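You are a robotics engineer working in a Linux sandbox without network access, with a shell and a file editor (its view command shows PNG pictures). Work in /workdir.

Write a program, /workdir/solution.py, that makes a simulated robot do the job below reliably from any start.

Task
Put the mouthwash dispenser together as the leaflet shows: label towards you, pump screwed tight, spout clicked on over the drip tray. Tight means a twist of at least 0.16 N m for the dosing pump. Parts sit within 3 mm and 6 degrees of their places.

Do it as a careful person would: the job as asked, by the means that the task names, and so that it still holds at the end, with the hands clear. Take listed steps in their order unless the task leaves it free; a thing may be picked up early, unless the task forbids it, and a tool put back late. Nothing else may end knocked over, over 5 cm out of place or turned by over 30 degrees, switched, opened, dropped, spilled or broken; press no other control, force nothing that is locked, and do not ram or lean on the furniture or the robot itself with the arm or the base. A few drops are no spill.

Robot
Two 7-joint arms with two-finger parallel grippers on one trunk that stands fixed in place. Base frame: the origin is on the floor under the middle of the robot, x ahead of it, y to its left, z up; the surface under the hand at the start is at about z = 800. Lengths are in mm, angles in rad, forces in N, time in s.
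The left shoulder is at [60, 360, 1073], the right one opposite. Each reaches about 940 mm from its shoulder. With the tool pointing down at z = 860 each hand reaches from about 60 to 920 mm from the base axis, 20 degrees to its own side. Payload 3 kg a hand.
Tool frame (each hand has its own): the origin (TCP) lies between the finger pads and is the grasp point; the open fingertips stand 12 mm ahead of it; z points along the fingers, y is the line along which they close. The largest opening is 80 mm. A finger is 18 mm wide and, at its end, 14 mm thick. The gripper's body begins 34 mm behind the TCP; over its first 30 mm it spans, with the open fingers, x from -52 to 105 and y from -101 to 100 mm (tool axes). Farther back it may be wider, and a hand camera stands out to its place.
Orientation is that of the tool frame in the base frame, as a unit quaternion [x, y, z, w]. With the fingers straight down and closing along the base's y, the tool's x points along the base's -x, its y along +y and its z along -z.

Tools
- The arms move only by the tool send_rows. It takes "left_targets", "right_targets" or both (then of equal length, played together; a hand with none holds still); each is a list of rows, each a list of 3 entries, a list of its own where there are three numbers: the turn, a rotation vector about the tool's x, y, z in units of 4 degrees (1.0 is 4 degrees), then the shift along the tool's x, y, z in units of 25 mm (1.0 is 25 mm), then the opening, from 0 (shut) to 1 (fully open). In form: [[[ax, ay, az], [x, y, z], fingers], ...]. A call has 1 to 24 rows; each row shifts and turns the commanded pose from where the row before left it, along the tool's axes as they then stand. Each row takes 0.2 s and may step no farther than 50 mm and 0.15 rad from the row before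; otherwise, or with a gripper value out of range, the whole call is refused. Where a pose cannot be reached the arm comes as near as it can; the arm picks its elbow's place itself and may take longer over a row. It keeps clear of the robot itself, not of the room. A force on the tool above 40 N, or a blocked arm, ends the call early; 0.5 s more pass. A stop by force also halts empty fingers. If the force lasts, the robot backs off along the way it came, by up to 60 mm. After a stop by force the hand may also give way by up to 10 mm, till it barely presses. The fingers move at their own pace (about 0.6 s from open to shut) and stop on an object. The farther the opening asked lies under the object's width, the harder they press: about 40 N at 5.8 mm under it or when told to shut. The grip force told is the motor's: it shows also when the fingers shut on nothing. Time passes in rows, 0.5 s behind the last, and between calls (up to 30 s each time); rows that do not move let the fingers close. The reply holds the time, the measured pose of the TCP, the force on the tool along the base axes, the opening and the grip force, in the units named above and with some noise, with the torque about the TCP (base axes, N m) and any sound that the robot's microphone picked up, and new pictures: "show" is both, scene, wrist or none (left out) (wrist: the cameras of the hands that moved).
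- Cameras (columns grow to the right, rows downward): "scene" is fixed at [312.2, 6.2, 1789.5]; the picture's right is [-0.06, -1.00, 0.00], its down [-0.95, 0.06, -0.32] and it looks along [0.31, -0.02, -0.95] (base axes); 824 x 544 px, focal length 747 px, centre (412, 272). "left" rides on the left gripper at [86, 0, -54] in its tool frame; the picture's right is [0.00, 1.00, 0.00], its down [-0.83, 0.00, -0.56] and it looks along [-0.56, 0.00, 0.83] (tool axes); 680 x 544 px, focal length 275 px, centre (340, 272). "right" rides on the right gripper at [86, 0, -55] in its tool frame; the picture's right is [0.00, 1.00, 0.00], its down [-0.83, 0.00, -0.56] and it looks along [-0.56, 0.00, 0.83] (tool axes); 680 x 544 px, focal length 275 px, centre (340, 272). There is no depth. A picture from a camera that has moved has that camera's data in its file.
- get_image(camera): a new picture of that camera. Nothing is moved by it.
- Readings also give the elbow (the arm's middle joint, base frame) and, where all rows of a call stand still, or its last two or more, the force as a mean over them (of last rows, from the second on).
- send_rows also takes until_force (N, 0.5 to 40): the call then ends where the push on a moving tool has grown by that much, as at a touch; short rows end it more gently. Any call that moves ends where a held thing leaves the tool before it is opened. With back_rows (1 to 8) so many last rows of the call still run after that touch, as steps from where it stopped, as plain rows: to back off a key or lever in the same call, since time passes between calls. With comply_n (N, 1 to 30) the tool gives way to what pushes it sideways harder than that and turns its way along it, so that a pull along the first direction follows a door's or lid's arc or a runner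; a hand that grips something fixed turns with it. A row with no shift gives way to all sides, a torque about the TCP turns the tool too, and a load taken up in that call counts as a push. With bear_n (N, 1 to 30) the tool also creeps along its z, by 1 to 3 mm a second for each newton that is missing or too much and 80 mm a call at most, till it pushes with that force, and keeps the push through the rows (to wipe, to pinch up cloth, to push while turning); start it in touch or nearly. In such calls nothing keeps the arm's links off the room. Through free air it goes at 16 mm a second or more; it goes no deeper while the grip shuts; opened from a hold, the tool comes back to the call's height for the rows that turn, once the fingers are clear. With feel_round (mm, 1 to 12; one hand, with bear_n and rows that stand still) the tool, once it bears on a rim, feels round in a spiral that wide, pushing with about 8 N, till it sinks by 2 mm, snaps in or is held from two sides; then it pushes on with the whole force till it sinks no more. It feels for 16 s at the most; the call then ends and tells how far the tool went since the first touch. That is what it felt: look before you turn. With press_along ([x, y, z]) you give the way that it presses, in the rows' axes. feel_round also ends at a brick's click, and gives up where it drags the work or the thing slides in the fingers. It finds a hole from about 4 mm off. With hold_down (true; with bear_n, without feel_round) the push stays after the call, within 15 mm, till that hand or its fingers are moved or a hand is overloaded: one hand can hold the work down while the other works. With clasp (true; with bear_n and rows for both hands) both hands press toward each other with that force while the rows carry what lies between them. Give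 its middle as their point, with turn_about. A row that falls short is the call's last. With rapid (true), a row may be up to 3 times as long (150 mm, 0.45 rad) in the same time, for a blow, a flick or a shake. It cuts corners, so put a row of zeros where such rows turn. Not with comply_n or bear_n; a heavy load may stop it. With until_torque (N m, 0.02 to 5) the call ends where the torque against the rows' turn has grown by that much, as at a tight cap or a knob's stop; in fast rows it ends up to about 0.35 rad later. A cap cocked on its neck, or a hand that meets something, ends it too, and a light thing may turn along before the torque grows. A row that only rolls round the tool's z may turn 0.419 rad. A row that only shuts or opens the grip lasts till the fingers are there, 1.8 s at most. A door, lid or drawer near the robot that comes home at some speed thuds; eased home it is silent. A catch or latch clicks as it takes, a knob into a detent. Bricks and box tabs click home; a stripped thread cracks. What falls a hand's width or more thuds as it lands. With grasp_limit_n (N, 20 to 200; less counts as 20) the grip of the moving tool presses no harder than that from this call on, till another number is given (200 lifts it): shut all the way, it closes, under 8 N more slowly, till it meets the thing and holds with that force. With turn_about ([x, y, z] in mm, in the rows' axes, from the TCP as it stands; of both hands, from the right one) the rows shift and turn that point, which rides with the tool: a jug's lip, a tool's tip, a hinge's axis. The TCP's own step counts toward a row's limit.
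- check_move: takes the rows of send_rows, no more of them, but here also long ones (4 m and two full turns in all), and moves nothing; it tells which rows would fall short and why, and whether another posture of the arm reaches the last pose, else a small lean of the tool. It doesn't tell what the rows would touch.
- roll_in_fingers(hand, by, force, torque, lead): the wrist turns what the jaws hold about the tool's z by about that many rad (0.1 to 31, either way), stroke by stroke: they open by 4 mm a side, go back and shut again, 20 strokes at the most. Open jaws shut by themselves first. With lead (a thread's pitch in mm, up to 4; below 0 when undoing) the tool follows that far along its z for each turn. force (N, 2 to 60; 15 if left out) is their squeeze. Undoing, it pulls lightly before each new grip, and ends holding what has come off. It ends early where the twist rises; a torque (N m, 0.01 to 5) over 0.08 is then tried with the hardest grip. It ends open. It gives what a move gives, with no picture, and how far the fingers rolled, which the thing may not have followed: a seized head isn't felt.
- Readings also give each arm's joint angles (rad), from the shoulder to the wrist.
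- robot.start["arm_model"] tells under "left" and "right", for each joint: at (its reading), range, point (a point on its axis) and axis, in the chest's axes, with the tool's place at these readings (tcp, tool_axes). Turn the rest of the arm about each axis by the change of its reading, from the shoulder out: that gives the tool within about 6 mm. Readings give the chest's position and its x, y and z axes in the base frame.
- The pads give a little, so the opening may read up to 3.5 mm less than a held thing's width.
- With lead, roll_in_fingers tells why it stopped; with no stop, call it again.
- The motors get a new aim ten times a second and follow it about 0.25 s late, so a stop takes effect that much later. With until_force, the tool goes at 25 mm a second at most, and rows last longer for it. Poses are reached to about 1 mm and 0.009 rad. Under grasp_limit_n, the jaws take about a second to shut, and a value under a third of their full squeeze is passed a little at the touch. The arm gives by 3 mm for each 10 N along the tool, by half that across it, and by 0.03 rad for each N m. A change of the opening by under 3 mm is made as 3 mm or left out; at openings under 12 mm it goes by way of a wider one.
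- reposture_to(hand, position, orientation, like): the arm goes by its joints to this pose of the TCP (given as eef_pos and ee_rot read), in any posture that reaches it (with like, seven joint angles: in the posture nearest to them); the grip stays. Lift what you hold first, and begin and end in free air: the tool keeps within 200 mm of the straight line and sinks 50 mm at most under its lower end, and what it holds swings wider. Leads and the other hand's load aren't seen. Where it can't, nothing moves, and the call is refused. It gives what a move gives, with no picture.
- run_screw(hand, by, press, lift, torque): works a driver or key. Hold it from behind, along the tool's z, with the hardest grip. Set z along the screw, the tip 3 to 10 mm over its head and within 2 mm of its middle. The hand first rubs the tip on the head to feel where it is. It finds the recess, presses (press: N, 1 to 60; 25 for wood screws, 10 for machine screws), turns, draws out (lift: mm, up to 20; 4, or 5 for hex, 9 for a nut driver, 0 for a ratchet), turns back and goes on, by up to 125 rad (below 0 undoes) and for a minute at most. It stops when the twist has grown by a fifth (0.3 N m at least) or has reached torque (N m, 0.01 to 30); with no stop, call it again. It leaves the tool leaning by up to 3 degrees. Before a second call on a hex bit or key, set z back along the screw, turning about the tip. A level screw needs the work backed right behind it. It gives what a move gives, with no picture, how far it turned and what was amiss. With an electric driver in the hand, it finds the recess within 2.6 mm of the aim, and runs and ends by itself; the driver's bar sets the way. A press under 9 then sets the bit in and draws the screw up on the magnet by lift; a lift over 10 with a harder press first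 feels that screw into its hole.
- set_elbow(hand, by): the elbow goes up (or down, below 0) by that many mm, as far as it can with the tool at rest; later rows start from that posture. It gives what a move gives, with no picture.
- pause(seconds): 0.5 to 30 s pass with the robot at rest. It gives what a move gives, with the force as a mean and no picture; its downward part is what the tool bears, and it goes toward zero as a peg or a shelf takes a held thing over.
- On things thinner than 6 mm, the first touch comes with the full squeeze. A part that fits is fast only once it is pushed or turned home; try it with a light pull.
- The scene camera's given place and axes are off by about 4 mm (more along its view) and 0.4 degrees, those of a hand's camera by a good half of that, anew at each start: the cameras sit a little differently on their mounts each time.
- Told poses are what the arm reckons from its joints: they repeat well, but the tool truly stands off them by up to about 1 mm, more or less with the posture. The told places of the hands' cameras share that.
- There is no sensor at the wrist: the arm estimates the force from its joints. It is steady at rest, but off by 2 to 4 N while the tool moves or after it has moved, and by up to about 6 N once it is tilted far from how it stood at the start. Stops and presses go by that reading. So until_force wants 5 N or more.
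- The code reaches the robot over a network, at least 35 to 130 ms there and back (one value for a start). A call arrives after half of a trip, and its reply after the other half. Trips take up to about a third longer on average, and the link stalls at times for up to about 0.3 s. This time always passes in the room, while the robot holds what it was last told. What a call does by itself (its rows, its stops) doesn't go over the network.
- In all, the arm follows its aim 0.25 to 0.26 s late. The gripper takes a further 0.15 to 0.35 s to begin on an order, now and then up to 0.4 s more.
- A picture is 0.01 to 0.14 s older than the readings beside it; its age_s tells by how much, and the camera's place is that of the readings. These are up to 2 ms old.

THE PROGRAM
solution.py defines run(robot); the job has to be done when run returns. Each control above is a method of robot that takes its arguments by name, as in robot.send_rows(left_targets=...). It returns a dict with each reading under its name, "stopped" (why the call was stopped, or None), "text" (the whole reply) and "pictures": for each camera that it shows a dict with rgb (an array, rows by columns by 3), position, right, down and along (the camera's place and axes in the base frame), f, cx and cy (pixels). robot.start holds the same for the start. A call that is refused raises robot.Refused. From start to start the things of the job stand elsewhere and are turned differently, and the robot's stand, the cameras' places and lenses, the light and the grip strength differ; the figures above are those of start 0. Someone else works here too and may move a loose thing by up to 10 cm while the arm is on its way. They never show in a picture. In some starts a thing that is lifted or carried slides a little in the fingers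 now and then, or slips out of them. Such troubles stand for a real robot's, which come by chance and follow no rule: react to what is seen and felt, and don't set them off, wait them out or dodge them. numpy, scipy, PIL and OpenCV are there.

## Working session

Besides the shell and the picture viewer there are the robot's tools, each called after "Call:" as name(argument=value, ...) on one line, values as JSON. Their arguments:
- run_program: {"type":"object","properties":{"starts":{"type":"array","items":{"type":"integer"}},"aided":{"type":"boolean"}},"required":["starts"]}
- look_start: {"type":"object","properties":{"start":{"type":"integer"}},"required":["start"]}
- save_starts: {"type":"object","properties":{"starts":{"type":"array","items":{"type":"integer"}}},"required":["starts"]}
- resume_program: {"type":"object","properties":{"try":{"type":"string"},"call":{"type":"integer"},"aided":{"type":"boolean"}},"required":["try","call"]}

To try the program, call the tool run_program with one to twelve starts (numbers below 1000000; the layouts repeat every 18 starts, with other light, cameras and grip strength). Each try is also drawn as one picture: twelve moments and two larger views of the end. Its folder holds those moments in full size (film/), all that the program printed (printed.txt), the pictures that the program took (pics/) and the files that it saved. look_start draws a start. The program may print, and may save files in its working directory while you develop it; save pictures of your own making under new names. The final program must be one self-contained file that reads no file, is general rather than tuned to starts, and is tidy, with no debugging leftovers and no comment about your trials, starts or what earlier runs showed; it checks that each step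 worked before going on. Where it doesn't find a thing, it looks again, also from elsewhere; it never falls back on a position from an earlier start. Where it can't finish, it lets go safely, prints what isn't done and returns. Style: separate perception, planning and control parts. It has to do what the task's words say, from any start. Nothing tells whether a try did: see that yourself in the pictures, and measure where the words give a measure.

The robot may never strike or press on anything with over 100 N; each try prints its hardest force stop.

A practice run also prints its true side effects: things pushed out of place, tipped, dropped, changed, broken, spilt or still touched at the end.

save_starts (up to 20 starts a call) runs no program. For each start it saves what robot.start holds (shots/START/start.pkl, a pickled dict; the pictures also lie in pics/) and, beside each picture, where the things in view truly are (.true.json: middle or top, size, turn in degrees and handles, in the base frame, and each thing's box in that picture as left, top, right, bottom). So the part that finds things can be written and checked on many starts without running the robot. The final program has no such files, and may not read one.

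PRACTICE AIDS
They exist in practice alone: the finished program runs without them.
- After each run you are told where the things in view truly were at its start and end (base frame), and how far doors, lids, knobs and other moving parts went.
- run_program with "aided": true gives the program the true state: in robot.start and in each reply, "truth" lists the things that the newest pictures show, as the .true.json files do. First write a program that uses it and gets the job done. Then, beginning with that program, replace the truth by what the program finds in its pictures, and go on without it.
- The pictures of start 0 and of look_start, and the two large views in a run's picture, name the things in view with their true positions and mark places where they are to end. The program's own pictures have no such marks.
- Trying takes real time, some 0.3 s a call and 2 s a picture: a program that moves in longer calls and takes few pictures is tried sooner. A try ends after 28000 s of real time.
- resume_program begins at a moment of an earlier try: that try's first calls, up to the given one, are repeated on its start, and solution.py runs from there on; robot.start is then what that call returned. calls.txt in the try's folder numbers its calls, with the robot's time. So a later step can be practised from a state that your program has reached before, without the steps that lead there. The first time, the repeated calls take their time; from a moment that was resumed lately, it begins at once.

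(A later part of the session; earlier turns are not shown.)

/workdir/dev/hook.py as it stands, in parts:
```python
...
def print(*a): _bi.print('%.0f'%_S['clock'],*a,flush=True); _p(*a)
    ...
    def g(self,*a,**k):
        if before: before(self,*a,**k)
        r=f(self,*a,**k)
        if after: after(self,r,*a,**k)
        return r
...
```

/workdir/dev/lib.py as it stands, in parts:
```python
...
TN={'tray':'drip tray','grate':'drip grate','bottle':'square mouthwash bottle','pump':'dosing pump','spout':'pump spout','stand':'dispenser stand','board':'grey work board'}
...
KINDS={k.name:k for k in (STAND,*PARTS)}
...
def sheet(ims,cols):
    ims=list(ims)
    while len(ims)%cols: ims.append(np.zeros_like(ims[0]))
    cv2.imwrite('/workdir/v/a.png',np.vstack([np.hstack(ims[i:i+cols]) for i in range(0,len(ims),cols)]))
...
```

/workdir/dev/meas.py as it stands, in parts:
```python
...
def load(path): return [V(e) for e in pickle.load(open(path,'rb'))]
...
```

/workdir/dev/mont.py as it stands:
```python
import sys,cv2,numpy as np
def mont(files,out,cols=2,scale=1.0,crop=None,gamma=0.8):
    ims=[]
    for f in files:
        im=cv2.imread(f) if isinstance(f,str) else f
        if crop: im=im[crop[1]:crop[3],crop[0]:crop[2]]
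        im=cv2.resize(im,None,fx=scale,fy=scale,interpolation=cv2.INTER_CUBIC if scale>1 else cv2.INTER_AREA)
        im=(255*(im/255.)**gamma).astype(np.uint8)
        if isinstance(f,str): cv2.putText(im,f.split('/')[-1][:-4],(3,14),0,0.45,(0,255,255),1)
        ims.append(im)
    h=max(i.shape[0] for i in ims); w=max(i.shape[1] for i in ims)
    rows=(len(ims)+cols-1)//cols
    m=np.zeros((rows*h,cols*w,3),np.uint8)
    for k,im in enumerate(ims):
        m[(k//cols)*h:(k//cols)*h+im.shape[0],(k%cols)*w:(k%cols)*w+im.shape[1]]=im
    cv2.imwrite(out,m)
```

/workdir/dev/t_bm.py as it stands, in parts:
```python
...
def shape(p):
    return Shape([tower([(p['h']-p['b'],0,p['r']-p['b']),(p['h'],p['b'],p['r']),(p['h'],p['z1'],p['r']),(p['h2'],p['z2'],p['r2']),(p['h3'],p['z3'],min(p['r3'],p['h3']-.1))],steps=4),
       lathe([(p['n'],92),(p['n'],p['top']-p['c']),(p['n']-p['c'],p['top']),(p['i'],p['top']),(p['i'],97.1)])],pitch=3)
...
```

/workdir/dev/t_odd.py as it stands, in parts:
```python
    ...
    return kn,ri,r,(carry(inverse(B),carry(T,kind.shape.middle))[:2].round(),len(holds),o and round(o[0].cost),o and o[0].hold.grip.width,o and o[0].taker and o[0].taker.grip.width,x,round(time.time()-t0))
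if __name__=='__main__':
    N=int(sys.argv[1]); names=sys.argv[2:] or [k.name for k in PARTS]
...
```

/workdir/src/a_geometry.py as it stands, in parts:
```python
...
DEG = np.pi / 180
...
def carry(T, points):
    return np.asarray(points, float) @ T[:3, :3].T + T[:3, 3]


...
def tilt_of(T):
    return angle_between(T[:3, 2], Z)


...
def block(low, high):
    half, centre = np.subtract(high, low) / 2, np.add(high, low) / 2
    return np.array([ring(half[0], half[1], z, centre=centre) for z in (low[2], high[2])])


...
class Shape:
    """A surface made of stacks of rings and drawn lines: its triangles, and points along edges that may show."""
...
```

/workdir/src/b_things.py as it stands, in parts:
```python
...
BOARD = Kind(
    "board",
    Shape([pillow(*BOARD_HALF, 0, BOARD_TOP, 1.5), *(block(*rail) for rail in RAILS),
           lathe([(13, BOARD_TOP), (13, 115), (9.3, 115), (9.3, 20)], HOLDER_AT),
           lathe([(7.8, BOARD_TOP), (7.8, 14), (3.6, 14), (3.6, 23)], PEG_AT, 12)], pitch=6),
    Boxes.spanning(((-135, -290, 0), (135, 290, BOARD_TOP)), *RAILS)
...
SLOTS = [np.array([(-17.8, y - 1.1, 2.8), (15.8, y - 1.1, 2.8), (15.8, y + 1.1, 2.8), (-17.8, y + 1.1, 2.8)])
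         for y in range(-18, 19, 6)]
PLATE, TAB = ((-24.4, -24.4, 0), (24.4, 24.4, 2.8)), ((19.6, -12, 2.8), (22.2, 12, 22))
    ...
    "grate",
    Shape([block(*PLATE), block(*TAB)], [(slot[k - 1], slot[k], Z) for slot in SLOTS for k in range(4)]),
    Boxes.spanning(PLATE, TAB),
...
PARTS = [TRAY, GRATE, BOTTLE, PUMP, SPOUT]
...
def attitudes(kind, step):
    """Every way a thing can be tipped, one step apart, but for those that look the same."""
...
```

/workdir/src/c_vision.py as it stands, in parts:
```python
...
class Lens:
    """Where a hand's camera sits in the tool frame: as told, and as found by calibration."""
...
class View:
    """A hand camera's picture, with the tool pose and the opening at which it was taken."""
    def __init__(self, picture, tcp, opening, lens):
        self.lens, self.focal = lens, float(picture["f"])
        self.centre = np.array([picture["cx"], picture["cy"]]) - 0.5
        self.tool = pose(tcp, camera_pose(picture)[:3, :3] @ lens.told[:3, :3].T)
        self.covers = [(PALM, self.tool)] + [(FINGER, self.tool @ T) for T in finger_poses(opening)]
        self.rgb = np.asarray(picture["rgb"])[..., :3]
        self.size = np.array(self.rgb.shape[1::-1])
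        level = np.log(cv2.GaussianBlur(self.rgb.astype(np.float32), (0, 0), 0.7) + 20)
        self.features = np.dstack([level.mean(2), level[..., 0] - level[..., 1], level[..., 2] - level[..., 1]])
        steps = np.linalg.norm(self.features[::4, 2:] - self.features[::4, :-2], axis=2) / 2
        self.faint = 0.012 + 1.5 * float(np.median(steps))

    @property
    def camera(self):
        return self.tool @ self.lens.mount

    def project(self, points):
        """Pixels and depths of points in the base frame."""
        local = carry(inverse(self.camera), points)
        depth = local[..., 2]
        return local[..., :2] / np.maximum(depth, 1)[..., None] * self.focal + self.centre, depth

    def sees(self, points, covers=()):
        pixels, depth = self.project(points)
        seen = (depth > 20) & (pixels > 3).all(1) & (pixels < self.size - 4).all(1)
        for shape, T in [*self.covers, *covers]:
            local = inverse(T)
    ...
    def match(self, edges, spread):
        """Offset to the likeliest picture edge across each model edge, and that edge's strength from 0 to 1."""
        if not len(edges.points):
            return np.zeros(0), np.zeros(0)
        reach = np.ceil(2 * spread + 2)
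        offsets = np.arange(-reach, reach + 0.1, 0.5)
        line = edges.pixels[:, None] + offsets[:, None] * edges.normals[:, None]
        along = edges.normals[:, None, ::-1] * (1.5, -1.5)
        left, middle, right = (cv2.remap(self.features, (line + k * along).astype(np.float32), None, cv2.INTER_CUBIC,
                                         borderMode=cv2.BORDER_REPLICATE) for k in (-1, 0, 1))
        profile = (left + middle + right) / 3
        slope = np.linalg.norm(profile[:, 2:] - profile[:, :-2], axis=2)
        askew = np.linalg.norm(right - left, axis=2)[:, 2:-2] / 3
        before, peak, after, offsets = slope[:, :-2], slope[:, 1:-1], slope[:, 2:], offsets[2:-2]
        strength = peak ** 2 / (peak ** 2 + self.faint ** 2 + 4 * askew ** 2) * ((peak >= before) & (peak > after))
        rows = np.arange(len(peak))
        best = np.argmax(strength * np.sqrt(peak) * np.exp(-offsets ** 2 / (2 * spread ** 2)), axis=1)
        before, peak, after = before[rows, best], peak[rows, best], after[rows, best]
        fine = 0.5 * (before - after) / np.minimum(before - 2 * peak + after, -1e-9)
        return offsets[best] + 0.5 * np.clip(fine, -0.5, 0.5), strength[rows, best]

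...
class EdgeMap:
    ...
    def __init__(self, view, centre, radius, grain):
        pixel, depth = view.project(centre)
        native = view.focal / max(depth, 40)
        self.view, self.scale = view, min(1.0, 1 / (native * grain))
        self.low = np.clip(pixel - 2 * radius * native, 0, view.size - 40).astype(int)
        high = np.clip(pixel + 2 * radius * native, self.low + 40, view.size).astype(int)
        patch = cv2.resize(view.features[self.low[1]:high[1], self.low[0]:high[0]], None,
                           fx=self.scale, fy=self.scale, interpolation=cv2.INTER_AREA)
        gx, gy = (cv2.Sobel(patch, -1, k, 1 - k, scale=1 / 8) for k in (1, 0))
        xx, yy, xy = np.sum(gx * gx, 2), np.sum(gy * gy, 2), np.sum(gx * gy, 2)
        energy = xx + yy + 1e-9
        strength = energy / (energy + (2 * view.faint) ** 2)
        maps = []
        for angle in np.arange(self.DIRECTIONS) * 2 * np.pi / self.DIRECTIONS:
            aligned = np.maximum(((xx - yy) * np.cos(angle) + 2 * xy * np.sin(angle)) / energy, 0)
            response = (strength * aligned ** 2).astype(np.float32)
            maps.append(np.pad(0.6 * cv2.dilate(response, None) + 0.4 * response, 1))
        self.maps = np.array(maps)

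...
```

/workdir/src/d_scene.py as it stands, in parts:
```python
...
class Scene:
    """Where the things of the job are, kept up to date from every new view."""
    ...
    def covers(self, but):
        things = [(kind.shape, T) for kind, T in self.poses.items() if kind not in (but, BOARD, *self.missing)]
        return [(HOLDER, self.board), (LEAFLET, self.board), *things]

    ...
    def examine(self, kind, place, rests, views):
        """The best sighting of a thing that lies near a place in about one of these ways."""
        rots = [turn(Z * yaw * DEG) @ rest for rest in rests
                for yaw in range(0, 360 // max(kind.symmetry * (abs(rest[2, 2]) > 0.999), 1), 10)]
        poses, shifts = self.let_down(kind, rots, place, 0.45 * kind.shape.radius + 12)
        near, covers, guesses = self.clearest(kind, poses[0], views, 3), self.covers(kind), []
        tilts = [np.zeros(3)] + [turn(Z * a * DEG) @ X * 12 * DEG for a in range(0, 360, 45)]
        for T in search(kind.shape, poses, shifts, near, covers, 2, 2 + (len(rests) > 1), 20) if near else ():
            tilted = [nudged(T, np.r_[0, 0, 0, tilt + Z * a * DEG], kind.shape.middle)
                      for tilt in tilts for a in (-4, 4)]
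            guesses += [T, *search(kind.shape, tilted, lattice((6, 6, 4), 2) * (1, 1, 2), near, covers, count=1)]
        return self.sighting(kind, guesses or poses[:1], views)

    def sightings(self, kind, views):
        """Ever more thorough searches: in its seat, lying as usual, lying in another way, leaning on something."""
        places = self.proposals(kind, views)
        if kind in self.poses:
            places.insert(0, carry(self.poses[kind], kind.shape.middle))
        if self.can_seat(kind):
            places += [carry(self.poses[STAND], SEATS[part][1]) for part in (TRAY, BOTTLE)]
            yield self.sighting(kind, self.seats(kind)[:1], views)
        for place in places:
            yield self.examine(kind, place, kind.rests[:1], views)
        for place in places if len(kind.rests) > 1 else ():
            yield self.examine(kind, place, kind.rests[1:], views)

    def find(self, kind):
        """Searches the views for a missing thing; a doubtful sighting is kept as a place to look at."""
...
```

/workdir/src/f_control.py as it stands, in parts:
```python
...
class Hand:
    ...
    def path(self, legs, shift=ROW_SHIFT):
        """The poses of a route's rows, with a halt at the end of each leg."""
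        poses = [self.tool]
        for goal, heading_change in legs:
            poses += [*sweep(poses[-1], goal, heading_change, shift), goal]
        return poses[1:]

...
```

```bash
cd /workdir && cat dev/d.py dev/lib.py; t(){ awk -v a=$2 -v b=$3 '$1>=a && $1<=b' runs/021_start$1/trace.txt | cut -c1-220; }; echo 70; t 70 195 400
```

```text
import sys,cv2,numpy as np,glob
run=sorted(glob.glob('/workdir/runs/*'+sys.argv[1]))[-1]; cols=int(sys.argv[2]); sc=float(sys.argv[3])
ims=[cv2.resize(cv2.imread(f'{run}/dbg{int(n):03d}.jpg')[:470],None,fx=sc,fy=sc,interpolation=cv2.INTER_AREA if sc<1 else cv2.INTER_CUBIC) for n in sys.argv[4:]]
while len(ims)%cols: ims.append(np.zeros_like(ims[0]))
cv2.imwrite('/workdir/v/a.png',np.vstack([np.hstack(ims[i:i+cols]) for i in range(0,len(ims),cols)]))
import sys,glob,pickle,time,os
sys.path.insert(0,'/workdir/dev')
for _f in sorted(glob.glob('/workdir/src/[a-z]_*.py')): exec(compile(open(_f).read(),_f,'exec'))
from mont import mont
np.set_printoptions(precision=1,suppress=True,linewidth=200)
LAY=pickle.load(open('/workdir/dev/layouts.pkl','rb'))
TN={'tray':'drip tray','grate':'drip grate','bottle':'square mouthwash bottle','pump':'dosing pump','spout':'pump spout','stand':'dispenser stand','board':'grey work board'}
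def start_views(s):
    d=pickle.load(open(f'/workdir/shots/{s}/start.pkl','rb')); out=[]
    for h in ('left','right'):
        tool=pose(d[h+'_eef_pos'],Rotation.from_quat(d[h+'_ee_rot']).as_matrix())
        out.append(View(d['pictures'][h],tool[:3,3],80,Lens(inverse(tool)@camera_pose(d['pictures'][h]))))
    return out
def draw(v,pairs,size=500,pad=15,covers=(),text='',full=False):
    uv=np.vstack([v.edges(sh,T,covers).pixels for sh,T in pairs]); H,W=v.rgb.shape[:2]
    if len(uv)==0 or full: lo,hi=np.array([0,0]),np.array([W,H])
    else: lo=np.clip(uv.min(0)-pad,0,(W-20,H-20)).astype(int); hi=np.clip(uv.max(0)+pad,lo+10,(W,H)).astype(int)
    scale=size/max(hi-lo)
    im=cv2.resize(np.ascontiguousarray(v.rgb[lo[1]:hi[1],lo[0]:hi[0],::-1]),None,fx=scale,fy=scale,interpolation=cv2.INTER_CUBIC)
    im=(255*(im/255.)**.7).astype(np.uint8).copy()
    for q in (uv-lo+.5)*scale-.5:
        cv2.circle(im,(int(q[0]*16),int(q[1]*16)),12,(0,0,255),-1,cv2.LINE_AA,4)
    cv2.putText(im,text,(3,14),0,.45,(0,255,255),1)
    return im
def load_survey(folder):
    log=pickle.load(open(folder+'/log.pkl','rb')); lenses={}; views=[]
    for e in log:
        lenses.setdefault(e['hand'],Lens(e['told']))
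        views.append(View(e['pic'],e['tcp'],e['width'],lenses[e['hand']]))
    return views,lenses
SURVEYS=sorted(glob.glob('/workdir/runs/01[456]_start*'),key=lambda f:int(f.split('start')[1])%18)
def err(kind,T,s):
    t=LAY[s%18][TN[kind.name]]; d=carry(T,kind.shape.middle)-t['centre']
    if kind is PUMP: yaw=np.arctan2(-T[1,2],-T[0,2])
    elif kind is SPOUT: yaw=np.arctan2(T[1,0],T[0,0])
    else: yaw=yaw_of(T)-np.pi/2
    return d,wrap(yaw/DEG-t['yaw'],90 if kind.symmetry==4 else 360),tilt_of(T)/DEG-t['tilt']
KINDS={k.name:k for k in (STAND,*PARTS)}
def load_log(folder):
    log=pickle.load(open(folder+'/log.pkl','rb'))
    for e in log:
        L=Lens(e['told']); L.mount=[x for x in log if x['hand']==e['hand']][-1]['mount']
        e['view']=View(e['pic'],e['tcp'],e['width'],L); e['P']={KINDS[n]:T for n,T in e['poses'].items()}
    return {e['n']:e for e in log}
def covers_of(e,k): return [(j.shape,U) for j,U in e['P'].items() if j is not k]+[(HOLDER,e['board'])]
def zoom(v,k,T,cov,size=640,H=560):
    ed=v.edges(k.shape,T,cov); m,s=v.match(ed,1.0); g=s*np.exp(-(m/1.3)**2)
    uv=ed.pixels; lo=np.maximum(uv.min(0)-10,0).astype(int); hi=np.minimum(uv.max(0)+10,v.size).astype(int); sc=min(size/(hi-lo)[0],H/(hi-lo)[1])
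    im=cv2.resize(np.ascontiguousarray(v.rgb[lo[1]:hi[1],lo[0]:hi[0],::-1]),None,fx=sc,fy=sc,interpolation=cv2.INTER_CUBIC); im=(255*(im/255.)**.6).astype(np.uint8).copy()
    for q,a in zip((uv-lo+.5)*sc-.5,g): cv2.circle(im,(int(q[0]*16),int(q[1]*16)),20,(0,int(255*a),255),-1,cv2.LINE_AA,4)
    c=np.zeros((H,size,3),np.uint8); c[:min(H,im.shape[0]),:min(size,im.shape[1])]=im[:H,:size]; return c
def sheet(ims,cols):
    ims=list(ims)
    while len(ims)%cols: ims.append(np.zeros_like(ims[0]))
    cv2.imwrite('/workdir/v/a.png',np.vstack([np.hstack(ims[i:i+cols]) for i in range(0,len(ims),cols)]))
def truth_pose(e,k):
    t=e['truth'][TN[k.name]]; T=e['P'][k]; return shifted(T,np.array(t['centre'])-carry(T,k.shape.middle))
70
  195    jaws 0 -> 2.3
  197   look 25 r [ 732.7 -228.9  851. ] head 50 lean 10 | stand 0.74 [-0.4  0.9 -0.4], pump 0.73 [ 0.8  0.4 -0.1], spout 0.77 [-0.1  1.1 -0.2], tray 0.53, grate 0.88 [-0.5  0.6 -0.5]
  197    plan grate 1 holds; rS 1.8(0.0 w2)
  197 INJECTED drop of grate at [ 761.8 -164.4  899.1]
  203    stop: injected  [ 761.8 -164.4  899.1] F [ 2.2  0.  -1.6] w 16.2
  203 Setback: the right hand was stopped: injected.
  204    jaws 0 -> 0.0
  207 Setback: the grate slipped out of the jaws.
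  214   look 26 r [ 744.7 -159.9  988.1] head 80 lean 0 | grate? 0.20 [24.5 18.5 21.2]
  220   look 27 r [ 736.3 -174.2  989.1] head 0 lean 10 | grate? 0.16 [24.5 18.5 21.2]
  225   look 28 r [ 746.6 -190.8  988.5] head -80 lean 0 | stand 0.73 [-0.7  0.5 -0.6], tray 0.81, grate? 0.15 [24.5 18.5 21.2]
  225    off seat grate 0.4 1.2 2.8
  225    off seat grate 1.2 -14.6 177.9
  225    off seat grate 2.3 -12.7 174.6
  225   find grate True [ 749.3 -143.   835.7] tilt 174 19s 0.30 0.37 0.33 0.33 0.04 0.23 0.35 0.05 0.68 0.69
  225 TAKE grate
  225    plan grate 66 holds; lH 27.0(8.1 w49), lH 27.2(8.4 w49), lH 27.3(8.1 w49), lH 27.3(8.1 w49)
  256   look 29 l [747.9 -86.8 903. ] head 89 lean 39 | stand 0.77 [-0.5  0.1 -0.6], tray 0.82, grate 0.88 [30.5 49.5  0.6]
  259   look 30 l [ 750.3 -111.1  868.9] head 91 lean 43 | stand 0.70 [-0.5 -0.1 -0.5], tray 0.83, grate 0.91 [31.9 50.2  6.3]
  267    jaws 0 -> 55.1
  268    jaws 59 -> 59.1
  270 Setback: the jaws missed the grate.
  280   look 31 r [ 752.2 -128.4  972.2] head 80 lean 0 | tray 0.82, grate? 0.51 [31.9 50.2  6.3]
  286   look 32 r [ 743.4 -142.9  974.6] head 0 lean 10 | stand 0.75 [-0.5  0.3 -0.5], tray 0.78, grate? 0.33 [31.9 50.2  6.3]
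  291   look 33 r [ 755.1 -158.6  974. ] head -80 lean 0 | stand 0.83 [-0.5  0.4 -0.5], tray 0.81, grate? 0.54 [31.9 50.2  6.3]
  291    off seat grate 0.8 3.4 2.0
  291    off seat grate 0.9 -14.8 178.6
  291    off seat grate 0.8 -15.0 178.1
  291   find grate True [ 750.1 -144.5  833.6] tilt 178 19s 0.34 0.38 0.35 0.14 0.28 0.00 0.37 0.14 0.74 0.71
  291    off seat grate 0.9 -14.8 178.6
  291 TAKE grate
  291    plan grate 46 holds; lH 27.6(8.9 w49), lH 28.0(8.9 w49), lH 28.0(8.9 w49), lH 28.0(8.9 w49)
  322   look 34 l [747.4 -93.  909.3] head 89 lean 30 | stand 0.77 [-0.5  0.1 -0.5], tray 0.75, grate 0.87 [31.1 49.  -0.1]
  325   look 35 l [ 750.1 -117.6  879.7] head 91 lean 26 | stand 0.72 [-0.5 -0.1 -0.5], tray 0.73, grate 0.83 [31.  46.8  0.5]
  333    jaws 0 -> 55.1
  334    jaws 59 -> 59.1
  336 Setback: the jaws missed the grate.
  346   look 36 r [ 750.3 -129.5  968.6] head 80 lean 0 | tray 0.81, grate? 0.68 [31.  46.8  0.5]
  352   look 37 r [ 742.5 -145.4  969.6] head 0 lean 10 | stand 0.68 [-0.2 -0.1 -0.5], tray 0.73, grate? 0.51 [31.  46.8  0.5]
  357   look 38 r [ 753.6 -163.   968.4] head -80 lean 0 | stand 0.83 [-0.4  0.1 -0.4], tray 0.77, grate? 0.56 [31.  46.8  0.5]
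  357    off seat grate 1.0 -13.0 174.8
  357    off seat grate 1.1 -15.2 178.1
  357   find grate True [ 751.  -145.6  835.5] tilt 175 19s 0.22 0.27 0.15 0.33 0.00 0.17 0.24 0.19 0.69 0.69
  357    off seat grate 1.0 -13.0 174.8
  357 TAKE grate
  357    plan grate 0 holds; 
  357 Setback: no hand can get at the grate.
  385   look 39 r [ 752.6 -130.   968.1] head 80 lean 0 | stand 0.69 [-0.4  0.3 -0.4], tray 0.76, grate? 0.75 [32.  48.4  0.5]
  391   look 40 r [ 743.6 -144.   969. ] head -0 lean 10 | stand 0.74 [-0.3  0.1 -0.5], tray 0.74, grate? 0.74 [32.  48.4  0.5]
  396   look 41 r [ 754.4 -160.6  967.9] head -80 lean 0 | stand 0.82 [-0.6  0.3 -0.5], tray 0.79, grate? 0.59 [32.  48.4  0.5]
  396    off seat grate 1.2 -15.2 179.6
  396   find grate True [ 750.8 -145.   833.3] tilt 178 20s 0.23 0.23 0.30 0.00 0.32 0.23 0.23 0.01 0.75 0.70
  396 TAKE grate
  396    plan grate 0 holds; 
  396 Setback: no hand can get at the grate.
```

```bash
cd /workdir && python dev/d.py 021_start70 2 1 27 28 30 33
```

```text
(no output)
```

View /workdir/v/a.png

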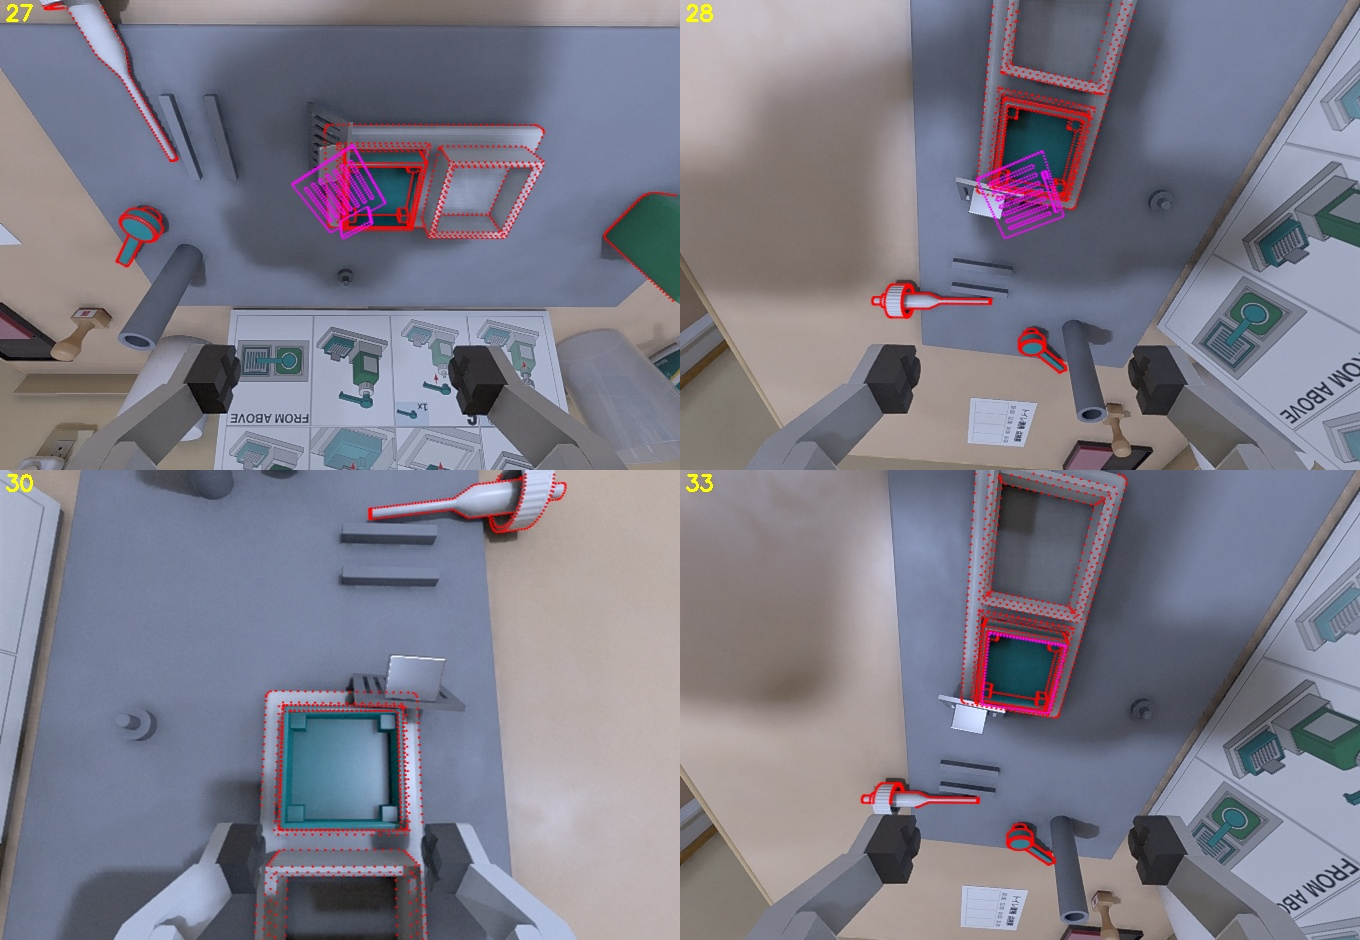

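```bash
cd /workdir && t(){ awk -v a=$2 -v b=$3 '$1>=a && $1<=b' runs/021_start$1/trace.txt | grep -v "off seat" | cut -c1-220; }; echo 64; t 64 216 330; echo 68; t 68 295 345; echo 69; t 69 265 320;  echo 66; t 66 225 275; echo 69; t 69 872 904; ls runs/021_start60; ls runs | wc -l
```

```text
64
  216 Setback: the bottle slipped out of the jaws.
  226   look 24 l [800.7 164.7 997.8] head 80 lean 0 | bottle? 0.08 [26.9 85.2 24.5]
  232   look 25 l [794.1 147.3 999.3] head 0 lean 10 | stand 0.78 [-0.8 -0.8  0.1], grate 0.92, bottle? 0.03 [26.9 85.2 24.5]
  238   look 26 l [802.4 129.  997.5] head -80 lean 0 | bottle? 0.16 [26.9 85.2 24.5]
  238   find bottle True [771.1  61.1 841.9] tilt 87 15s 0.04 0.36 0.36 0.04 0.37 0.24 -0.44 -0.10 0.37 0.69 0.69
  238 TAKE bottle
  238    plan bottle 25 holds; rS 15.7(12.2 w52), rS 16.6(13.0 w52), rS 17.2(13.7 w52), rS 17.8(15.9 w52)
  266   look 27 r [772.2  14.7 915. ] head 53 lean 27 | stand 0.75 [-0.3  0.6  0.1], spout 0.85 [ 0.4  0.1 -0.4], tray 0.57, grate 0.85, bottle 0.74 [-0.8 -0.8  1.6]
  269   look 28 r [769.1  31.5 880.1] head 55 lean 28 | stand 0.74 [-0.3  0.6  0.2], spout 0.86 [ 0.5  0.  -0.4], tray 0.67, grate 0.86, bottle 0.71 [-0.9 -0.8  1.3]
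  278    jaws 0 -> 55.2
  279    jaws 66 -> 65.1
  281 Setback: the jaws missed the bottle.
  293   look 29 l [777.  100.3 971. ] head 80 lean 10 | tray 0.61, grate 0.66, bottle? 0.36 [-6.9 -1.8  2.3]
  299   look 30 l [766.5  61.  975.8] head -0 lean 10 | stand 0.82 [-0.8 -1.1 -0.3], tray 0.58, grate 0.92, bottle? 0.33 [-6.9 -1.8  2.3]
  306   look 31 l [775.   42.9 974. ] head -80 lean 0 | stand 0.82 [-0.9 -1.  -0.2], tray 0.62, grate 0.82, bottle? 0.35 [-6.9 -1.8  2.3]
  306   find bottle True [777.   61.6 840.9] tilt 90 14s 0.03 0.33 0.30 0.34 0.32 0.21 -0.20 -0.27 0.74 0.74
  306 TAKE bottle
  306    plan bottle 35 holds; rS 13.2(9.6 w52), rS 13.2(9.7 w52), rS 15.8(12.3 w52), rS 15.8(12.3 w52)
68
  301 SEAT tray
  301   look 32 r [699.7 -45.4 862.2] head 90 lean 1 | stand 0.73 [-0.1  0.7  0.3], grate 0.68 [-0.2  0.   0.9], spout 0.80 [0.2 0.5 0.1], tray 0.75 [-0.3  1.9 -0.2]
  308    stop: the force on the tool changed by as much as w  [700.3 -44.8 844.5] F [ 1.6 -0.8  2.6] w 55.4
  309    jaws 65 -> 65.1
  311   look 33 r [698.8 -44.2 904.2] head 90 lean 1 | stand 0.79 [-0.   0.7  0.3], grate 0.75 [-0.1  0.2  1. ], spout 0.86 [0.3 0.5 0.3], tray 0.81 [ 0.3  1.3 -0.5]
  311 TAKE grate
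  311    plan grate 8 holds; rS 2.0(0.4 w3), rS 6.6(5.4 w24), rS 9.8(8.6 w24), lS 10.3(8.9 w24)
  317   look 34 r [776.6  -3.4 900.9] head 175 lean 12 | stand 0.75 [-0.1  0.6  0.4], grate 0.88 [0.1 0.5 1. ], spout 0.86 [0.3 0.4 0.4], tray 0.77
  320   look 35 r [785.3  -4.  862.1] head 175 lean 12 | stand 0.72 [-0.1  0.5  0.5], grate? 0.10 [-26.9 -49.5   1. ], spout 0.88 [0.2 0.4 0.6], tray 0.62
  320 Setback: the grate is not where it was.
  328   look 36 r [787.7  10.5 956.1] head 65 lean 10 | stand 0.81 [-0.1  0.6  0.5], grate? 0.08 [-26.9 -49.5   1. ], spout 0.81 [0.1 0.4 0.6], tray 0.78
  334   look 37 r [762.4  18.3 953. ] head 0 lean 20 | stand 0.79 [-0.2  0.6  0.5], grate? 0.10 [-26.9 -49.5   1. ], tray 0.76
  340   look 38 r [789.4 -44.1 941.5] head -95 lean 20 | stand 0.82 [0.  0.8 0.4], grate? 0.05 [-26.9 -49.5   1. ], spout 0.82 [0.1 0.6 0.4], tray 0.69
  340   find grate True [820.1  66.9 820.5] tilt 1 10s 0.27 0.08 0.86 0.03
  340 TAKE grate
  340    plan grate 5 holds; rS 4.4(3.1 w3), rS 6.5(4.5 w3)
69
  272    stop: the force on the tool changed by as much as w  [623.3 -46.5 843.1] F [ 0.9 -1.9  0.8] w 2.2
  274    jaws 12 -> 12.2
  277   look 28 r [621.8 -47.  903.4] head 90 lean 1 | stand 0.71 [ 0.1 -0.3  0.3], grate 0.82 [-0.1 -1.   0.5], tray 0.74 [-0.2 -0.5 -0.2]
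  277 TAKE grate
  277    plan grate 37 holds; rS 3.0(1.0 w3), rS 3.0(1.0 w3), rS 3.8(1.9 w3), lS 5.1(4.4 w24)
  285   look 29 r [ 600.3 -161.6  897.1] head -86 lean 24 | stand 0.68 [0.2 0.1 0.4], grate 0.79 [-0.1 -0.5  0.5], tray 0.76
  289   look 30 r [ 599.8 -145.8  860.2] head -86 lean 24 | stand 0.67 [0.3 0.  0.4], grate? 0.15 [-41.1  -7.5   0.5], tray 0.69
  289 Setback: the grate is not where it was.
  299   look 31 r [ 580.7 -116.5  951.9] head 80 lean 0 | grate? 0.13 [-41.1  -7.5   0.5]
  305   look 32 r [ 572.9 -134.3  953.9] head -0 lean 10 | grate? 0.20 [-41.1  -7.5   0.5]
  311   look 33 r [ 585.6 -174.9  946.5] head -80 lean 10 | grate? 0.13 [-41.1  -7.5   0.5], tray 0.76
  311   find grate True [ 619.4 -126.8  820.1] tilt 0 10s 0.15 0.36 0.81 0.05
  311 TAKE grate
  311    plan grate 33 holds; rS 3.0(1.0 w3), rS 3.9(1.9 w3), lS 5.2(4.4 w24), rS 5.2(4.4 w24)
66
  228   look 26 r [ 525.1 -287.3  985.4] head 80 lean 0 | grate? 0.22 [-29.5  48.   30.6]
  233   look 27 r [ 514.2 -304.7  986.5] head 0 lean 10 | grate? 0.16 [-29.5  48.   30.6]
  239   look 28 r [ 521.5 -320.3  986.4] head -80 lean 0 | grate? 0.18 [-29.5  48.   30.6]
  239   find grate True [ 548.2 -349.9  819.9] tilt 1 7s 0.41 0.72 0.46
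  239 TAKE grate
  239    plan grate 16 holds; rS 11.4(10.5 w24), rS 11.4(10.5 w24), rS 11.9(10.9 w24), rS 11.9(10.9 w24)
  256   look 29 r [ 524.9 -348.1  899.8] head 157 lean 1 | pump 0.67 [0.7 1.2 0.4], grate 0.77 [ 1.2  0.9 -0.3]
  256 Setback: the grate is not where it was.
  256 TAKE grate
  256    plan grate 3 holds; rS 6.4(3.4 w3), rS 7.6(6.6 w24), rS 7.7(6.3 w24)
  268   look 30 r [ 575.9 -404.5  875.9] head -94 lean 49 | pump 0.66 [0.6 0.8 0.4], grate 0.82 [ 1.   0.4 -0.4]
  270   look 31 r [ 573.1 -374.6  850.6] head -94 lean 50 | pump 0.73 [0.6 0.6 0.4], grate 0.81 [ 1.   0.2 -0.3]
69
  872 HAND OVER spout [562.6 125.5 988.1] head 76 lean 85 [577.9 135.4 931.3] head -121 lean 80
  873   look 84 r [562.7 125.3 988.1] head 76 lean 85 | spout 0.68 [ 1.   0.2 -0.1]
  885    jaws 0 -> 28.7
  886    jaws 19 -> 19.1
  889   look 85 l [577.7 134.3 930.8] head -121 lean 80 | stand 0.74 [0.  0.2 0.2], bottle 0.61, pump 0.51, spout 0.75 [ 0.6  0.2 -0.4]
  889    plan spout 1 holds; lS 0.0(0.0 w29)
  896    stop: the held thing left the tool; the commanded p thud [ 587.4  119.9 1010.2] F [ 1.5 -2.   0.1] w 0.0
  896 Setback: the left hand was stopped: stopped in row 6 (left hand): the held thing left the tool; the commanded pose is now the measured one.
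  896 PUT ASIDE
  900    stop: the force on the tool passed its limit at 40   [ 483.8 -106.   876.8] F [ 1.  -1.9 -0.3] w 0.0
  900 Setback: the left hand was stopped: stopped in row 15 (left hand): the force on the tool passed its limit at 40 N (the readings are from after the stop); the commanded pose is now the measured one.
  904 Not done: the spout is not in its place; the spout is not clicked on.
  904 real 1888 s
calls.txt
dbg001.jpg
dbg002.jpg
dbg003.jpg
dbg004.jpg
dbg005.jpg
dbg006.jpg
dbg007.jpg
dbg008.jpg
dbg009.jpg
dbg010.jpg
dbg011.jpg
dbg012.jpg
dbg013.jpg
dbg014.jpg
dbg015.jpg
dbg016.jpg
dbg017.jpg
dbg018.jpg
dbg019.jpg
dbg020.jpg
dbg021.jpg
dbg022.jpg
dbg023.jpg
dbg024.jpg
dbg025.jpg
dbg026.jpg
dbg027.jpg
dbg028.jpg
dbg029.jpg
dbg030.jpg
dbg031.jpg
dbg032.jpg
dbg033.jpg
dbg034.jpg
dbg035.jpg
dbg036.jpg
dbg037.jpg
dbg038.jpg
dbg039.jpg
dbg040.jpg
dbg041.jpg
dbg042.jpg
dbg043.jpg
dbg044.jpg
dbg045.jpg
dbg046.jpg
dbg047.jpg
dbg048.jpg
dbg049.jpg
dbg050.jpg
dbg051.jpg
dbg052.jpg
dbg053.jpg
dbg054.jpg
dbg055.jpg
dbg056.jpg
dbg057.jpg
dbg058.jpg
dbg059.jpg
dbg060.jpg
dbg061.jpg
dbg062.jpg
dbg063.jpg
dbg064.jpg
dbg065.jpg
dbg066.jpg
dbg067.jpg
dbg068.jpg
dbg069.jpg
dbg070.jpg
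dbg071.jpg
dbg072.jpg
dbg073.jpg
dbg074.jpg
dbg075.jpg
dbg076.jpg
dbg077.jpg
dbg078.jpg
dbg079.jpg
dbg080.jpg
dbg081.jpg
dbg082.jpg
dbg083.jpg
dbg084.jpg
dbg085.jpg
dbg086.jpg
dbg087.jpg
dbg088.jpg
dbg089.jpg
dbg090.jpg
dbg091.jpg
dbg092.jpg
dbg093.jpg
dbg094.jpg
dbg095.jpg
dbg096.jpg
dbg097.jpg
dbg098.jpg
dbg099.jpg
dbg100.jpg
dbg101.jpg
dbg102.jpg
dbg103.jpg
dbg104.jpg
dbg105.jpg
dbg106.jpg
dbg107.jpg
dbg108.jpg
dbg109.jpg
dbg110.jpg
dbg111.jpg
dbg112.jpg
dbg113.jpg
dbg114.jpg
dbg115.jpg
dbg116.jpg
dbg117.jpg
dbg118.jpg
dbg119.jpg
dbg120.jpg
dbg121.jpg
dbg122.jpg
dbg123.jpg
dbg124.jpg
dbg125.jpg
dbg126.jpg
dbg127.jpg
film
film.png
log.pkl
pics
printed.txt
solution.py
trace.txt
54
```

```bash
cd /workdir && cat > dev/mkcases.py <<'EOF'
from lib import *
cases=[]
for f in sorted(glob.glob('/workdir/runs/02[0-9]_start*')+glob.glob('/workdir/runs/03[0-9]_start*')):
    if not os.path.exists(f+'/log.pkl'): continue
    log=pickle.load(open(f+'/log.pkl','rb'))
    if not log or 'missing' not in log[0]: continue
    mount={e['hand']:e['mount'] for e in log}
    for k in PARTS:
        i=0; seen=False; last=None
        while i<len(log):
            e=log[i]
            if k.name not in e['missing']: seen=True; i+=1; continue
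            j=i
            while j<len(log) and k.name in log[j]['missing']: j+=1
            if seen and j-i>=3:
                es=log[i:min(j,i+(4 if j-i==4 else 3))]; t=[x['truth'][TN[k.name]] for x in es if TN[k.name] in x['truth']]
                if t and 'stand' not in es[-1]['missing'] and (last is None or np.linalg.norm(np.subtract(t[-1]['centre'],last))>3):
                    last=t[-1]['centre']
                    cases.append(dict(run=f.split('/')[-1],kind=k.name,truth=t[-1],n=[x['n'] for x in es],views=[dict(pic=x['pic'],tcp=x['tcp'],width=x['width'],told=x['told'],mount=mount[x['hand']]) for x in es],**{q:es[-1][q] for q in('poses','board','missing','seated')}))
            i=j
pickle.dump(cases,open('/workdir/dev/cases.pkl','wb')); print(len(cases))
EOF
cat > dev/t_cases.py <<'EOF'
from lib import *
from multiprocessing import Pool
CASES=pickle.load(open('/workdir/dev/cases.pkl','rb'))
def scene_of(c):
    sc=Scene(); sc.poses={KINDS[n]:T for n,T in c['poses'].items()}; sc.poses[BOARD]=c['board']; views=[]
    for v in c['views']:
        L=Lens(v['told']); L.mount=v['mount']; views.append(View(v['pic'],v['tcp'],v['width'],L))
    sc.missing={KINDS[n]:list(views) for n in c['missing']}; sc.seated={KINDS[n]:T for n,T in c['seated'].items()}
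    return sc,KINDS[c['kind']],views
def one(i):
    c=CASES[i]; sc,k,views=scene_of(c); t0=time.process_time(); got=[]
    s0=sc.sighting
    def sg(*a,**kw): r=s0(*a,**kw); got.append(r); return r
    sc.sighting=sg
    h=np.linalg.norm((carry(sc.poses[k],k.shape.middle)-c['truth']['centre'])[:2])
    ok=sc.find(k); d=np.linalg.norm(carry(sc.poses[k],k.shape.middle)-c['truth']['centre'])
    er=[np.linalg.norm(carry(g.pose,k.shape.middle)-c['truth']['centre']) for g in got]
    good=max([g.agreement for g,e in zip(got,er) if e<4],default=0); bad=max([g.agreement for g,e in zip(got,er) if e>=4],default=0)
    return '%2d %s %-6s %s z%.0f tilt %3.0f/%3.0f off %3.0f | %s %s err %.1f good %.2f bad %.2f n%d %.0fs'%(i,c['run'][-7:],k.name,c['n'][0],c['truth']['centre'][2],c['truth'].get('tilt',-1),tilt_of(sc.poses[k])/DEG,h,'found' if ok else 'NONE ','OK' if d<4 else 'WRONG',d,good,bad,len(got),time.process_time()-t0)
if __name__=='__main__':
    idx=[int(a) for a in sys.argv[1:]] or range(len(CASES))
    with Pool(2) as p:
        for r in p.imap(one,idx): print(r,flush=True)
EOF
cd dev; export OMP_NUM_THREADS=1; python mkcases.py; time python t_cases.py > /tmp/cases0.txt; cat /tmp/cases0.txt
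```

```text
55
 0 start60 tray   15 z818 tilt  12/ 10 off   8 | found OK err 0.9 good 0.80 bad -0.09 n3 3s
 1 start60 grate  27 z823 tilt   8/  7 off  16 | found OK err 1.3 good 0.86 bad 0.23 n3 5s
 2 start61 tray   12 z820 tilt   0/  0 off  24 | found OK err 0.8 good 0.83 bad 0.00 n3 3s
 3 start61 grate  24 z822 tilt  13/ 13 off  30 | found OK err 0.4 good 0.83 bad 0.49 n3 5s
 4 start61 bottle 36 z835 tilt  90/ 88 off  99 | found OK err 1.7 good 0.67 bad 0.17 n11 11s
 5 start61 bottle 42 z835 tilt  90/ 91 off 106 | found OK err 0.4 good 0.82 bad 0.41 n11 10s
 6 start62 tray   15 z820 tilt   0/  0 off  45 | found OK err 1.1 good 0.77 bad 0.01 n4 4s
 7 start62 grate  27 z824 tilt   8/  8 off  21 | found OK err 1.5 good 0.71 bad 0.52 n3 5s
 8 start62 bottle 44 z865 tilt   0/  0 off  27 | found OK err 0.9 good 0.73 bad 0.36 n3 2s
 9 start62 pump   55 z816 tilt  86/ 86 off 104 | found OK err 0.8 good 0.81 bad 0.33 n4 6s
10 start62 spout  70 z820 tilt 179/179 off  67 | found OK err 3.1 good 0.78 bad 0.51 n11 23s
11 start63 tray   12 z834 tilt   0/  2 off   2 | found OK err 1.2 good 0.77 bad 0.00 n2 2s
12 start63 grate  18 z824 tilt  10/ 10 off   1 | found OK err 0.8 good 0.78 bad 0.50 n3 5s
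13 start63 bottle 30 z857 tilt 134/ 13 off  70 | NONE  WRONG err 33.6 good 0.03 bad 0.42 n16 20s
14 start64 tray   12 z834 tilt   0/  1 off   1 | found OK err 1.5 good 0.83 bad 0.00 n2 2s
15 start64 grate  18 z849 tilt   0/  0 off   1 | found OK err 0.7 good 0.86 bad 0.59 n2 4s
16 start64 bottle 24 z842 tilt  90/ 87 off  89 | found OK err 0.9 good 0.69 bad 0.37 n11 12s
17 start64 bottle 29 z841 tilt  90/ 90 off   7 | found OK err 1.1 good 0.74 bad 0.34 n10 11s
18 start64 pump   40 z822 tilt  80/ 80 off  62 | found OK err 0.7 good 0.76 bad -0.03 n4 7s
19 start64 spout  61 z820 tilt 179/179 off  52 | found OK err 0.7 good 0.81 bad 0.58 n11 23s
20 start65 tray   15 z820 tilt   0/  1 off  24 | found OK err 0.9 good 0.84 bad 0.00 n3 3s
21 start65 grate  26 z820 tilt   0/  0 off  14 | found OK err 2.3 good 0.81 bad 0.19 n3 5s
22 start65 pump   42 z822 tilt  80/ 80 off  30 | found OK err 2.0 good 0.68 bad 0.14 n3 5s
23 start65 spout  62 z823 tilt 159/160 off  48 | found OK err 1.3 good 0.79 bad 0.64 n11 25s
24 start66 tray   15 z862 tilt   0/  1 off  47 | found OK err 1.2 good 0.81 bad 0.26 n9 10s
25 start66 grate  26 z820 tilt   0/  1 off  56 | found OK err 2.1 good 0.72 bad 0.46 n3 6s
26 start66 grate  33 z811 tilt   0/  1 off  28 | found OK err 1.2 good 0.83 bad 0.33 n3 5s
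27 start66 bottle 45 z877 tilt  63/ 76 off  22 | found OK err 3.2 good 0.56 bad 0.50 n16 20s
28 start66 pump   59 z822 tilt  80/ 80 off  16 | found OK err 1.4 good 0.75 bad 0.15 n3 5s
29 start67 tray   12 z862 tilt   0/  1 off  61 | found OK err 0.8 good 0.79 bad 0.20 n9 10s
30 start67 grate  24 z849 tilt   0/  1 off   1 | found OK err 0.5 good 0.81 bad 0.66 n2 4s
31 start67 bottle 32 z865 tilt   0/  0 off   1 | found OK err 0.6 good 0.77 bad 0.40 n3 3s
32 start67 pump   43 z819 tilt  74/ 74 off  26 | found OK err 0.7 good 0.71 bad 0.14 n3 5s
33 start67 spout  64 z961 tilt   0/  1 off   2 | found OK err 0.8 good 0.75 bad 0.00 n2 5s
34 start68 tray   26 z862 tilt   0/  3 off  30 | found OK err 1.0 good 0.75 bad 0.02 n3 3s
35 start68 grate  35 z820 tilt   0/  1 off  56 | found OK err 1.0 good 0.86 bad 0.27 n4 7s
36 start68 grate  42 z820 tilt   0/  1 off  14 | found OK err 0.9 good 0.85 bad 0.24 n3 5s
37 start68 grate  48 z811 tilt   0/  1 off   8 | found OK err 0.6 good 0.75 bad 0.38 n3 5s
38 start68 bottle 60 z865 tilt   0/  0 off 214 | found OK err 1.7 good 0.79 bad 0.49 n4 3s
39 start68 pump   72 z813 tilt  80/ 80 off  11 | found OK err 1.0 good 0.72 bad 0.00 n3 5s
40 start69 tray   18 z837 tilt  90/ 90 off  41 | found OK err 1.3 good 0.81 bad 0.20 n10 11s
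41 start69 grate  30 z820 tilt   0/  0 off  42 | found OK err 0.5 good 0.81 bad 0.36 n4 7s
42 start69 grate  38 z849 tilt   0/  0 off   1 | found OK err 0.3 good 0.81 bad 0.56 n2 3s
43 start69 bottle 44 z843 tilt  90/ 88 off 101 | found OK err 2.6 good 0.67 bad 0.41 n11 12s
44 start69 pump   60 z813 tilt  80/ 80 off 153 | NONE  OK err 1.0 good 0.56 bad 0.33 n16 28s
45 start69 spout  78 z826 tilt 171/170 off 154 | found OK err 0.6 good 0.78 bad 0.63 n11 21s
46 start70 tray   15 z838 tilt   7/  7 off  11 | found OK err 1.2 good 0.82 bad 0.60 n3 3s
47 start70 grate  26 z835 tilt  55/174 off  31 | found WRONG err 59.4 good 0.00 bad 0.69 n10 15s
48 start70 grate  55 z830 tilt  28/175 off  48 | found WRONG err 63.4 good 0.00 bad 0.72 n10 16s
49 start71 tray   16 z834 tilt   0/  2 off   1 | found OK err 0.7 good 0.76 bad 0.00 n2 2s
50 start71 bottle 27 z835 tilt  90/ 90 off  77 | found OK err 1.2 good 0.79 bad 0.55 n11 11s
51 start71 bottle 32 z835 tilt  90/ 90 off  72 | found OK err 0.9 good 0.78 bad 0.31 n11 13s
52 start71 pump   45 z829 tilt  94/ 96 off 159 | NONE  OK err 0.6 good 0.63 bad 0.34 n16 31s
53 start71 pump   55 z813 tilt  80/ 80 off  19 | found OK err 0.7 good 0.64 bad 0.38 n16 29s
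54 start71 spout  72 z844 tilt 138/ 18 off  91 | NONE  WRONG err 16.8 good 0.00 bad 0.46 n16 44s
real	4m59.087s
user	9m1.978s
sys	0m6.477s
```

```bash
cd /workdir && cp -r src /tmp/src_021 && python - <<'EOF'
import re
def sub(f,a,b,n=1):
    s=open(f).read(); assert s.count(a)>=1,(f,a); open(f,'w').write(s.replace(a,b,n))
sub('src/b_things.py','''    Shape([block(*PLATE), block(*TAB)], [(slot[k - 1], slot[k], Z) for slot in SLOTS for k in range(4)]),''',
'''    Shape([block(*PLATE), block(*TAB)], [(slot[k - 1] - depth * Z, slot[k] - depth * Z, face) for slot in SLOTS
                                         for k in range(4) for depth, face in ((0, Z), (2.8, -Z))]),''')
sub('src/c_vision.py','''        self.faint = 0.012 + 1.5 * float(np.median(steps))
''','''        self.faint = 0.012 + 1.5 * float(np.median(steps))
        self.heed = np.ones(self.rgb.shape[:2], np.float32)   # how much an edge counts at each pixel

    def discounting(self, things):
        """A copy of the view in which the edges that belong to these known things count for little."""
        view = copy.copy(self)
        view.heed = self.heed.copy()
        for shape, T in things:
            edges = self.edges(shape, T, things)
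            miss, strength = self.match(edges, 1.0)
            found = edges.pixels + miss[:, None] * edges.normals
            along = edges.normals[:, ::-1] * (0.5, -0.5) * edges.lengths[:, None]
            lines = np.stack([found - along, found + along], 1)[(strength > 0.3) & (np.abs(miss) < 2)]
            cv2.polylines(view.heed, np.round(lines * 8).astype(np.int32), False, 0.3, 3, shift=3)
        return view
''')
sub('src/c_vision.py','''        rows = np.arange(len(peak))
''','''        strength *= cv2.remap(self.heed, line[:, 2:-2].astype(np.float32), None, cv2.INTER_NEAREST)
        rows = np.arange(len(peak))
''')
sub('src/c_vision.py','''        patch = cv2.resize(view.features[self.low[1]:high[1], self.low[0]:high[0]], None,
                           fx=self.scale, fy=self.scale, interpolation=cv2.INTER_AREA)
''','''        patch, heed = (cv2.resize(image[self.low[1]:high[1], self.low[0]:high[0]], None, fx=self.scale, fy=self.scale,
                                  interpolation=cv2.INTER_AREA) for image in (view.features, view.heed))
''')
sub('src/c_vision.py','''        strength = energy / (energy + (2 * view.faint) ** 2)
''','''        strength = cv2.erode(heed, None) * energy / (energy + (2 * view.faint) ** 2)
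''')
sub('src/d_scene.py','''        for place in places:
            yield self.examine(kind, place, kind.rests[:1], views)
        for place in places if len(kind.rests) > 1 else ():
            yield self.examine(kind, place, kind.rests[1:], views)
''','''        views = [view.discounting(self.covers(kind)) for view in views]
        for place in places:
            yield self.examine(kind, place, kind.rests[:1], views)
        for place in places if len(kind.rests) > 1 else ():
            yield self.examine(kind, place, kind.rests[1:], views)
        for place in places[:2]:
            yield self.examine(kind, place, attitudes(kind, 24 * DEG), views)
''')
sub('src/d_scene.py','2 + (len(rests) > 1), 20)','min(1 + len(rests), 6), 20)')
EOF
cd dev; export OMP_NUM_THREADS=1; time python t_cases.py 13 27 47 48 54 44 52 53 24 46
```

```text
13 start63 bottle 30 z857 tilt 134/135 off  70 | found OK err 0.4 good 0.73 bad 0.44 n18 49s
27 start66 bottle 45 z877 tilt  63/ 63 off  22 | found OK err 0.4 good 0.78 bad 0.50 n17 35s
47 start70 grate  26 z835 tilt  55/109 off  31 | found WRONG err 352.2 good 0.00 bad 0.68 n13 20s
48 start70 grate  55 z830 tilt  28/137 off  48 | NONE  WRONG err 156.0 good 0.00 bad 0.39 n18 109s
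54 start71 spout  72 z844 tilt 138/165 off  91 | NONE  WRONG err 15.9 good 0.00 bad 0.34 n18 136s
44 start69 pump   60 z813 tilt  80/ 80 off 153 | NONE  OK err 1.0 good 0.56 bad 0.30 n18 43s
52 start71 pump   45 z829 tilt  94/ 95 off 159 | NONE  OK err 0.6 good 0.62 bad 0.33 n18 50s
53 start71 pump   55 z813 tilt  80/ 80 off  19 | found OK err 0.7 good 0.64 bad 0.25 n18 49s
24 start66 tray   15 z862 tilt   0/  1 off  47 | found OK err 1.2 good 0.81 bad 0.52 n9 11s
46 start70 tray   15 z838 tilt   7/  7 off  11 | found OK err 1.3 good 0.81 bad 0.60 n3 4s
real	4m17.126s
user	8m23.548s
sys	0m3.769s
```

```bash
cd /workdir/dev && cat > t_show.py <<'EOF'
from t_cases import *
ims=[]
for i in sys.argv[1:]:
    c=CASES[int(i)]; sc,k,views=scene_of(c); print(c['truth'])
    for v in views[-3:]:
        d=v.discounting(sc.covers(k)); p,z=v.project(np.array(c['truth']['centre'])); r=int(70*v.focal/z)
        im=(255*(v.rgb[...,::-1]/255.)**.7).astype(np.uint8); im[...,2]=np.where(d.heed<1,np.minimum(im[...,2].astype(int)+60,255),im[...,2])
        ims.append(cv2.resize(cv2.getRectSubPix(np.ascontiguousarray(im),(2*r,2*r),tuple(map(float,p))),(400,400),interpolation=cv2.INTER_CUBIC))
sheet(ims,3)
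EOF
python t_show.py 47 48 54
```

```text
{'name': 'drip grate', 'centre': [719.0, -194.0, 835.0], 'size': [49.0, 49.0, 22.0], 'yaw': -3.0, 'tilt': 55, 'foot_top_z': [809.0, 861.0]}
{'name': 'drip grate', 'centre': [720.0, -182.0, 830.0], 'size': [49.0, 49.0, 22.0], 'yaw': -4.0, 'tilt': 28, 'foot_top_z': [809.0, 851.0]}
{'name': 'pump spout', 'centre': [665.0, 9.0, 844.0], 'size': [85.0, 30.0, 22.0], 'yaw': 93.0, 'tilt': 138, 'foot_top_z': [806.0, 882.0]}
```

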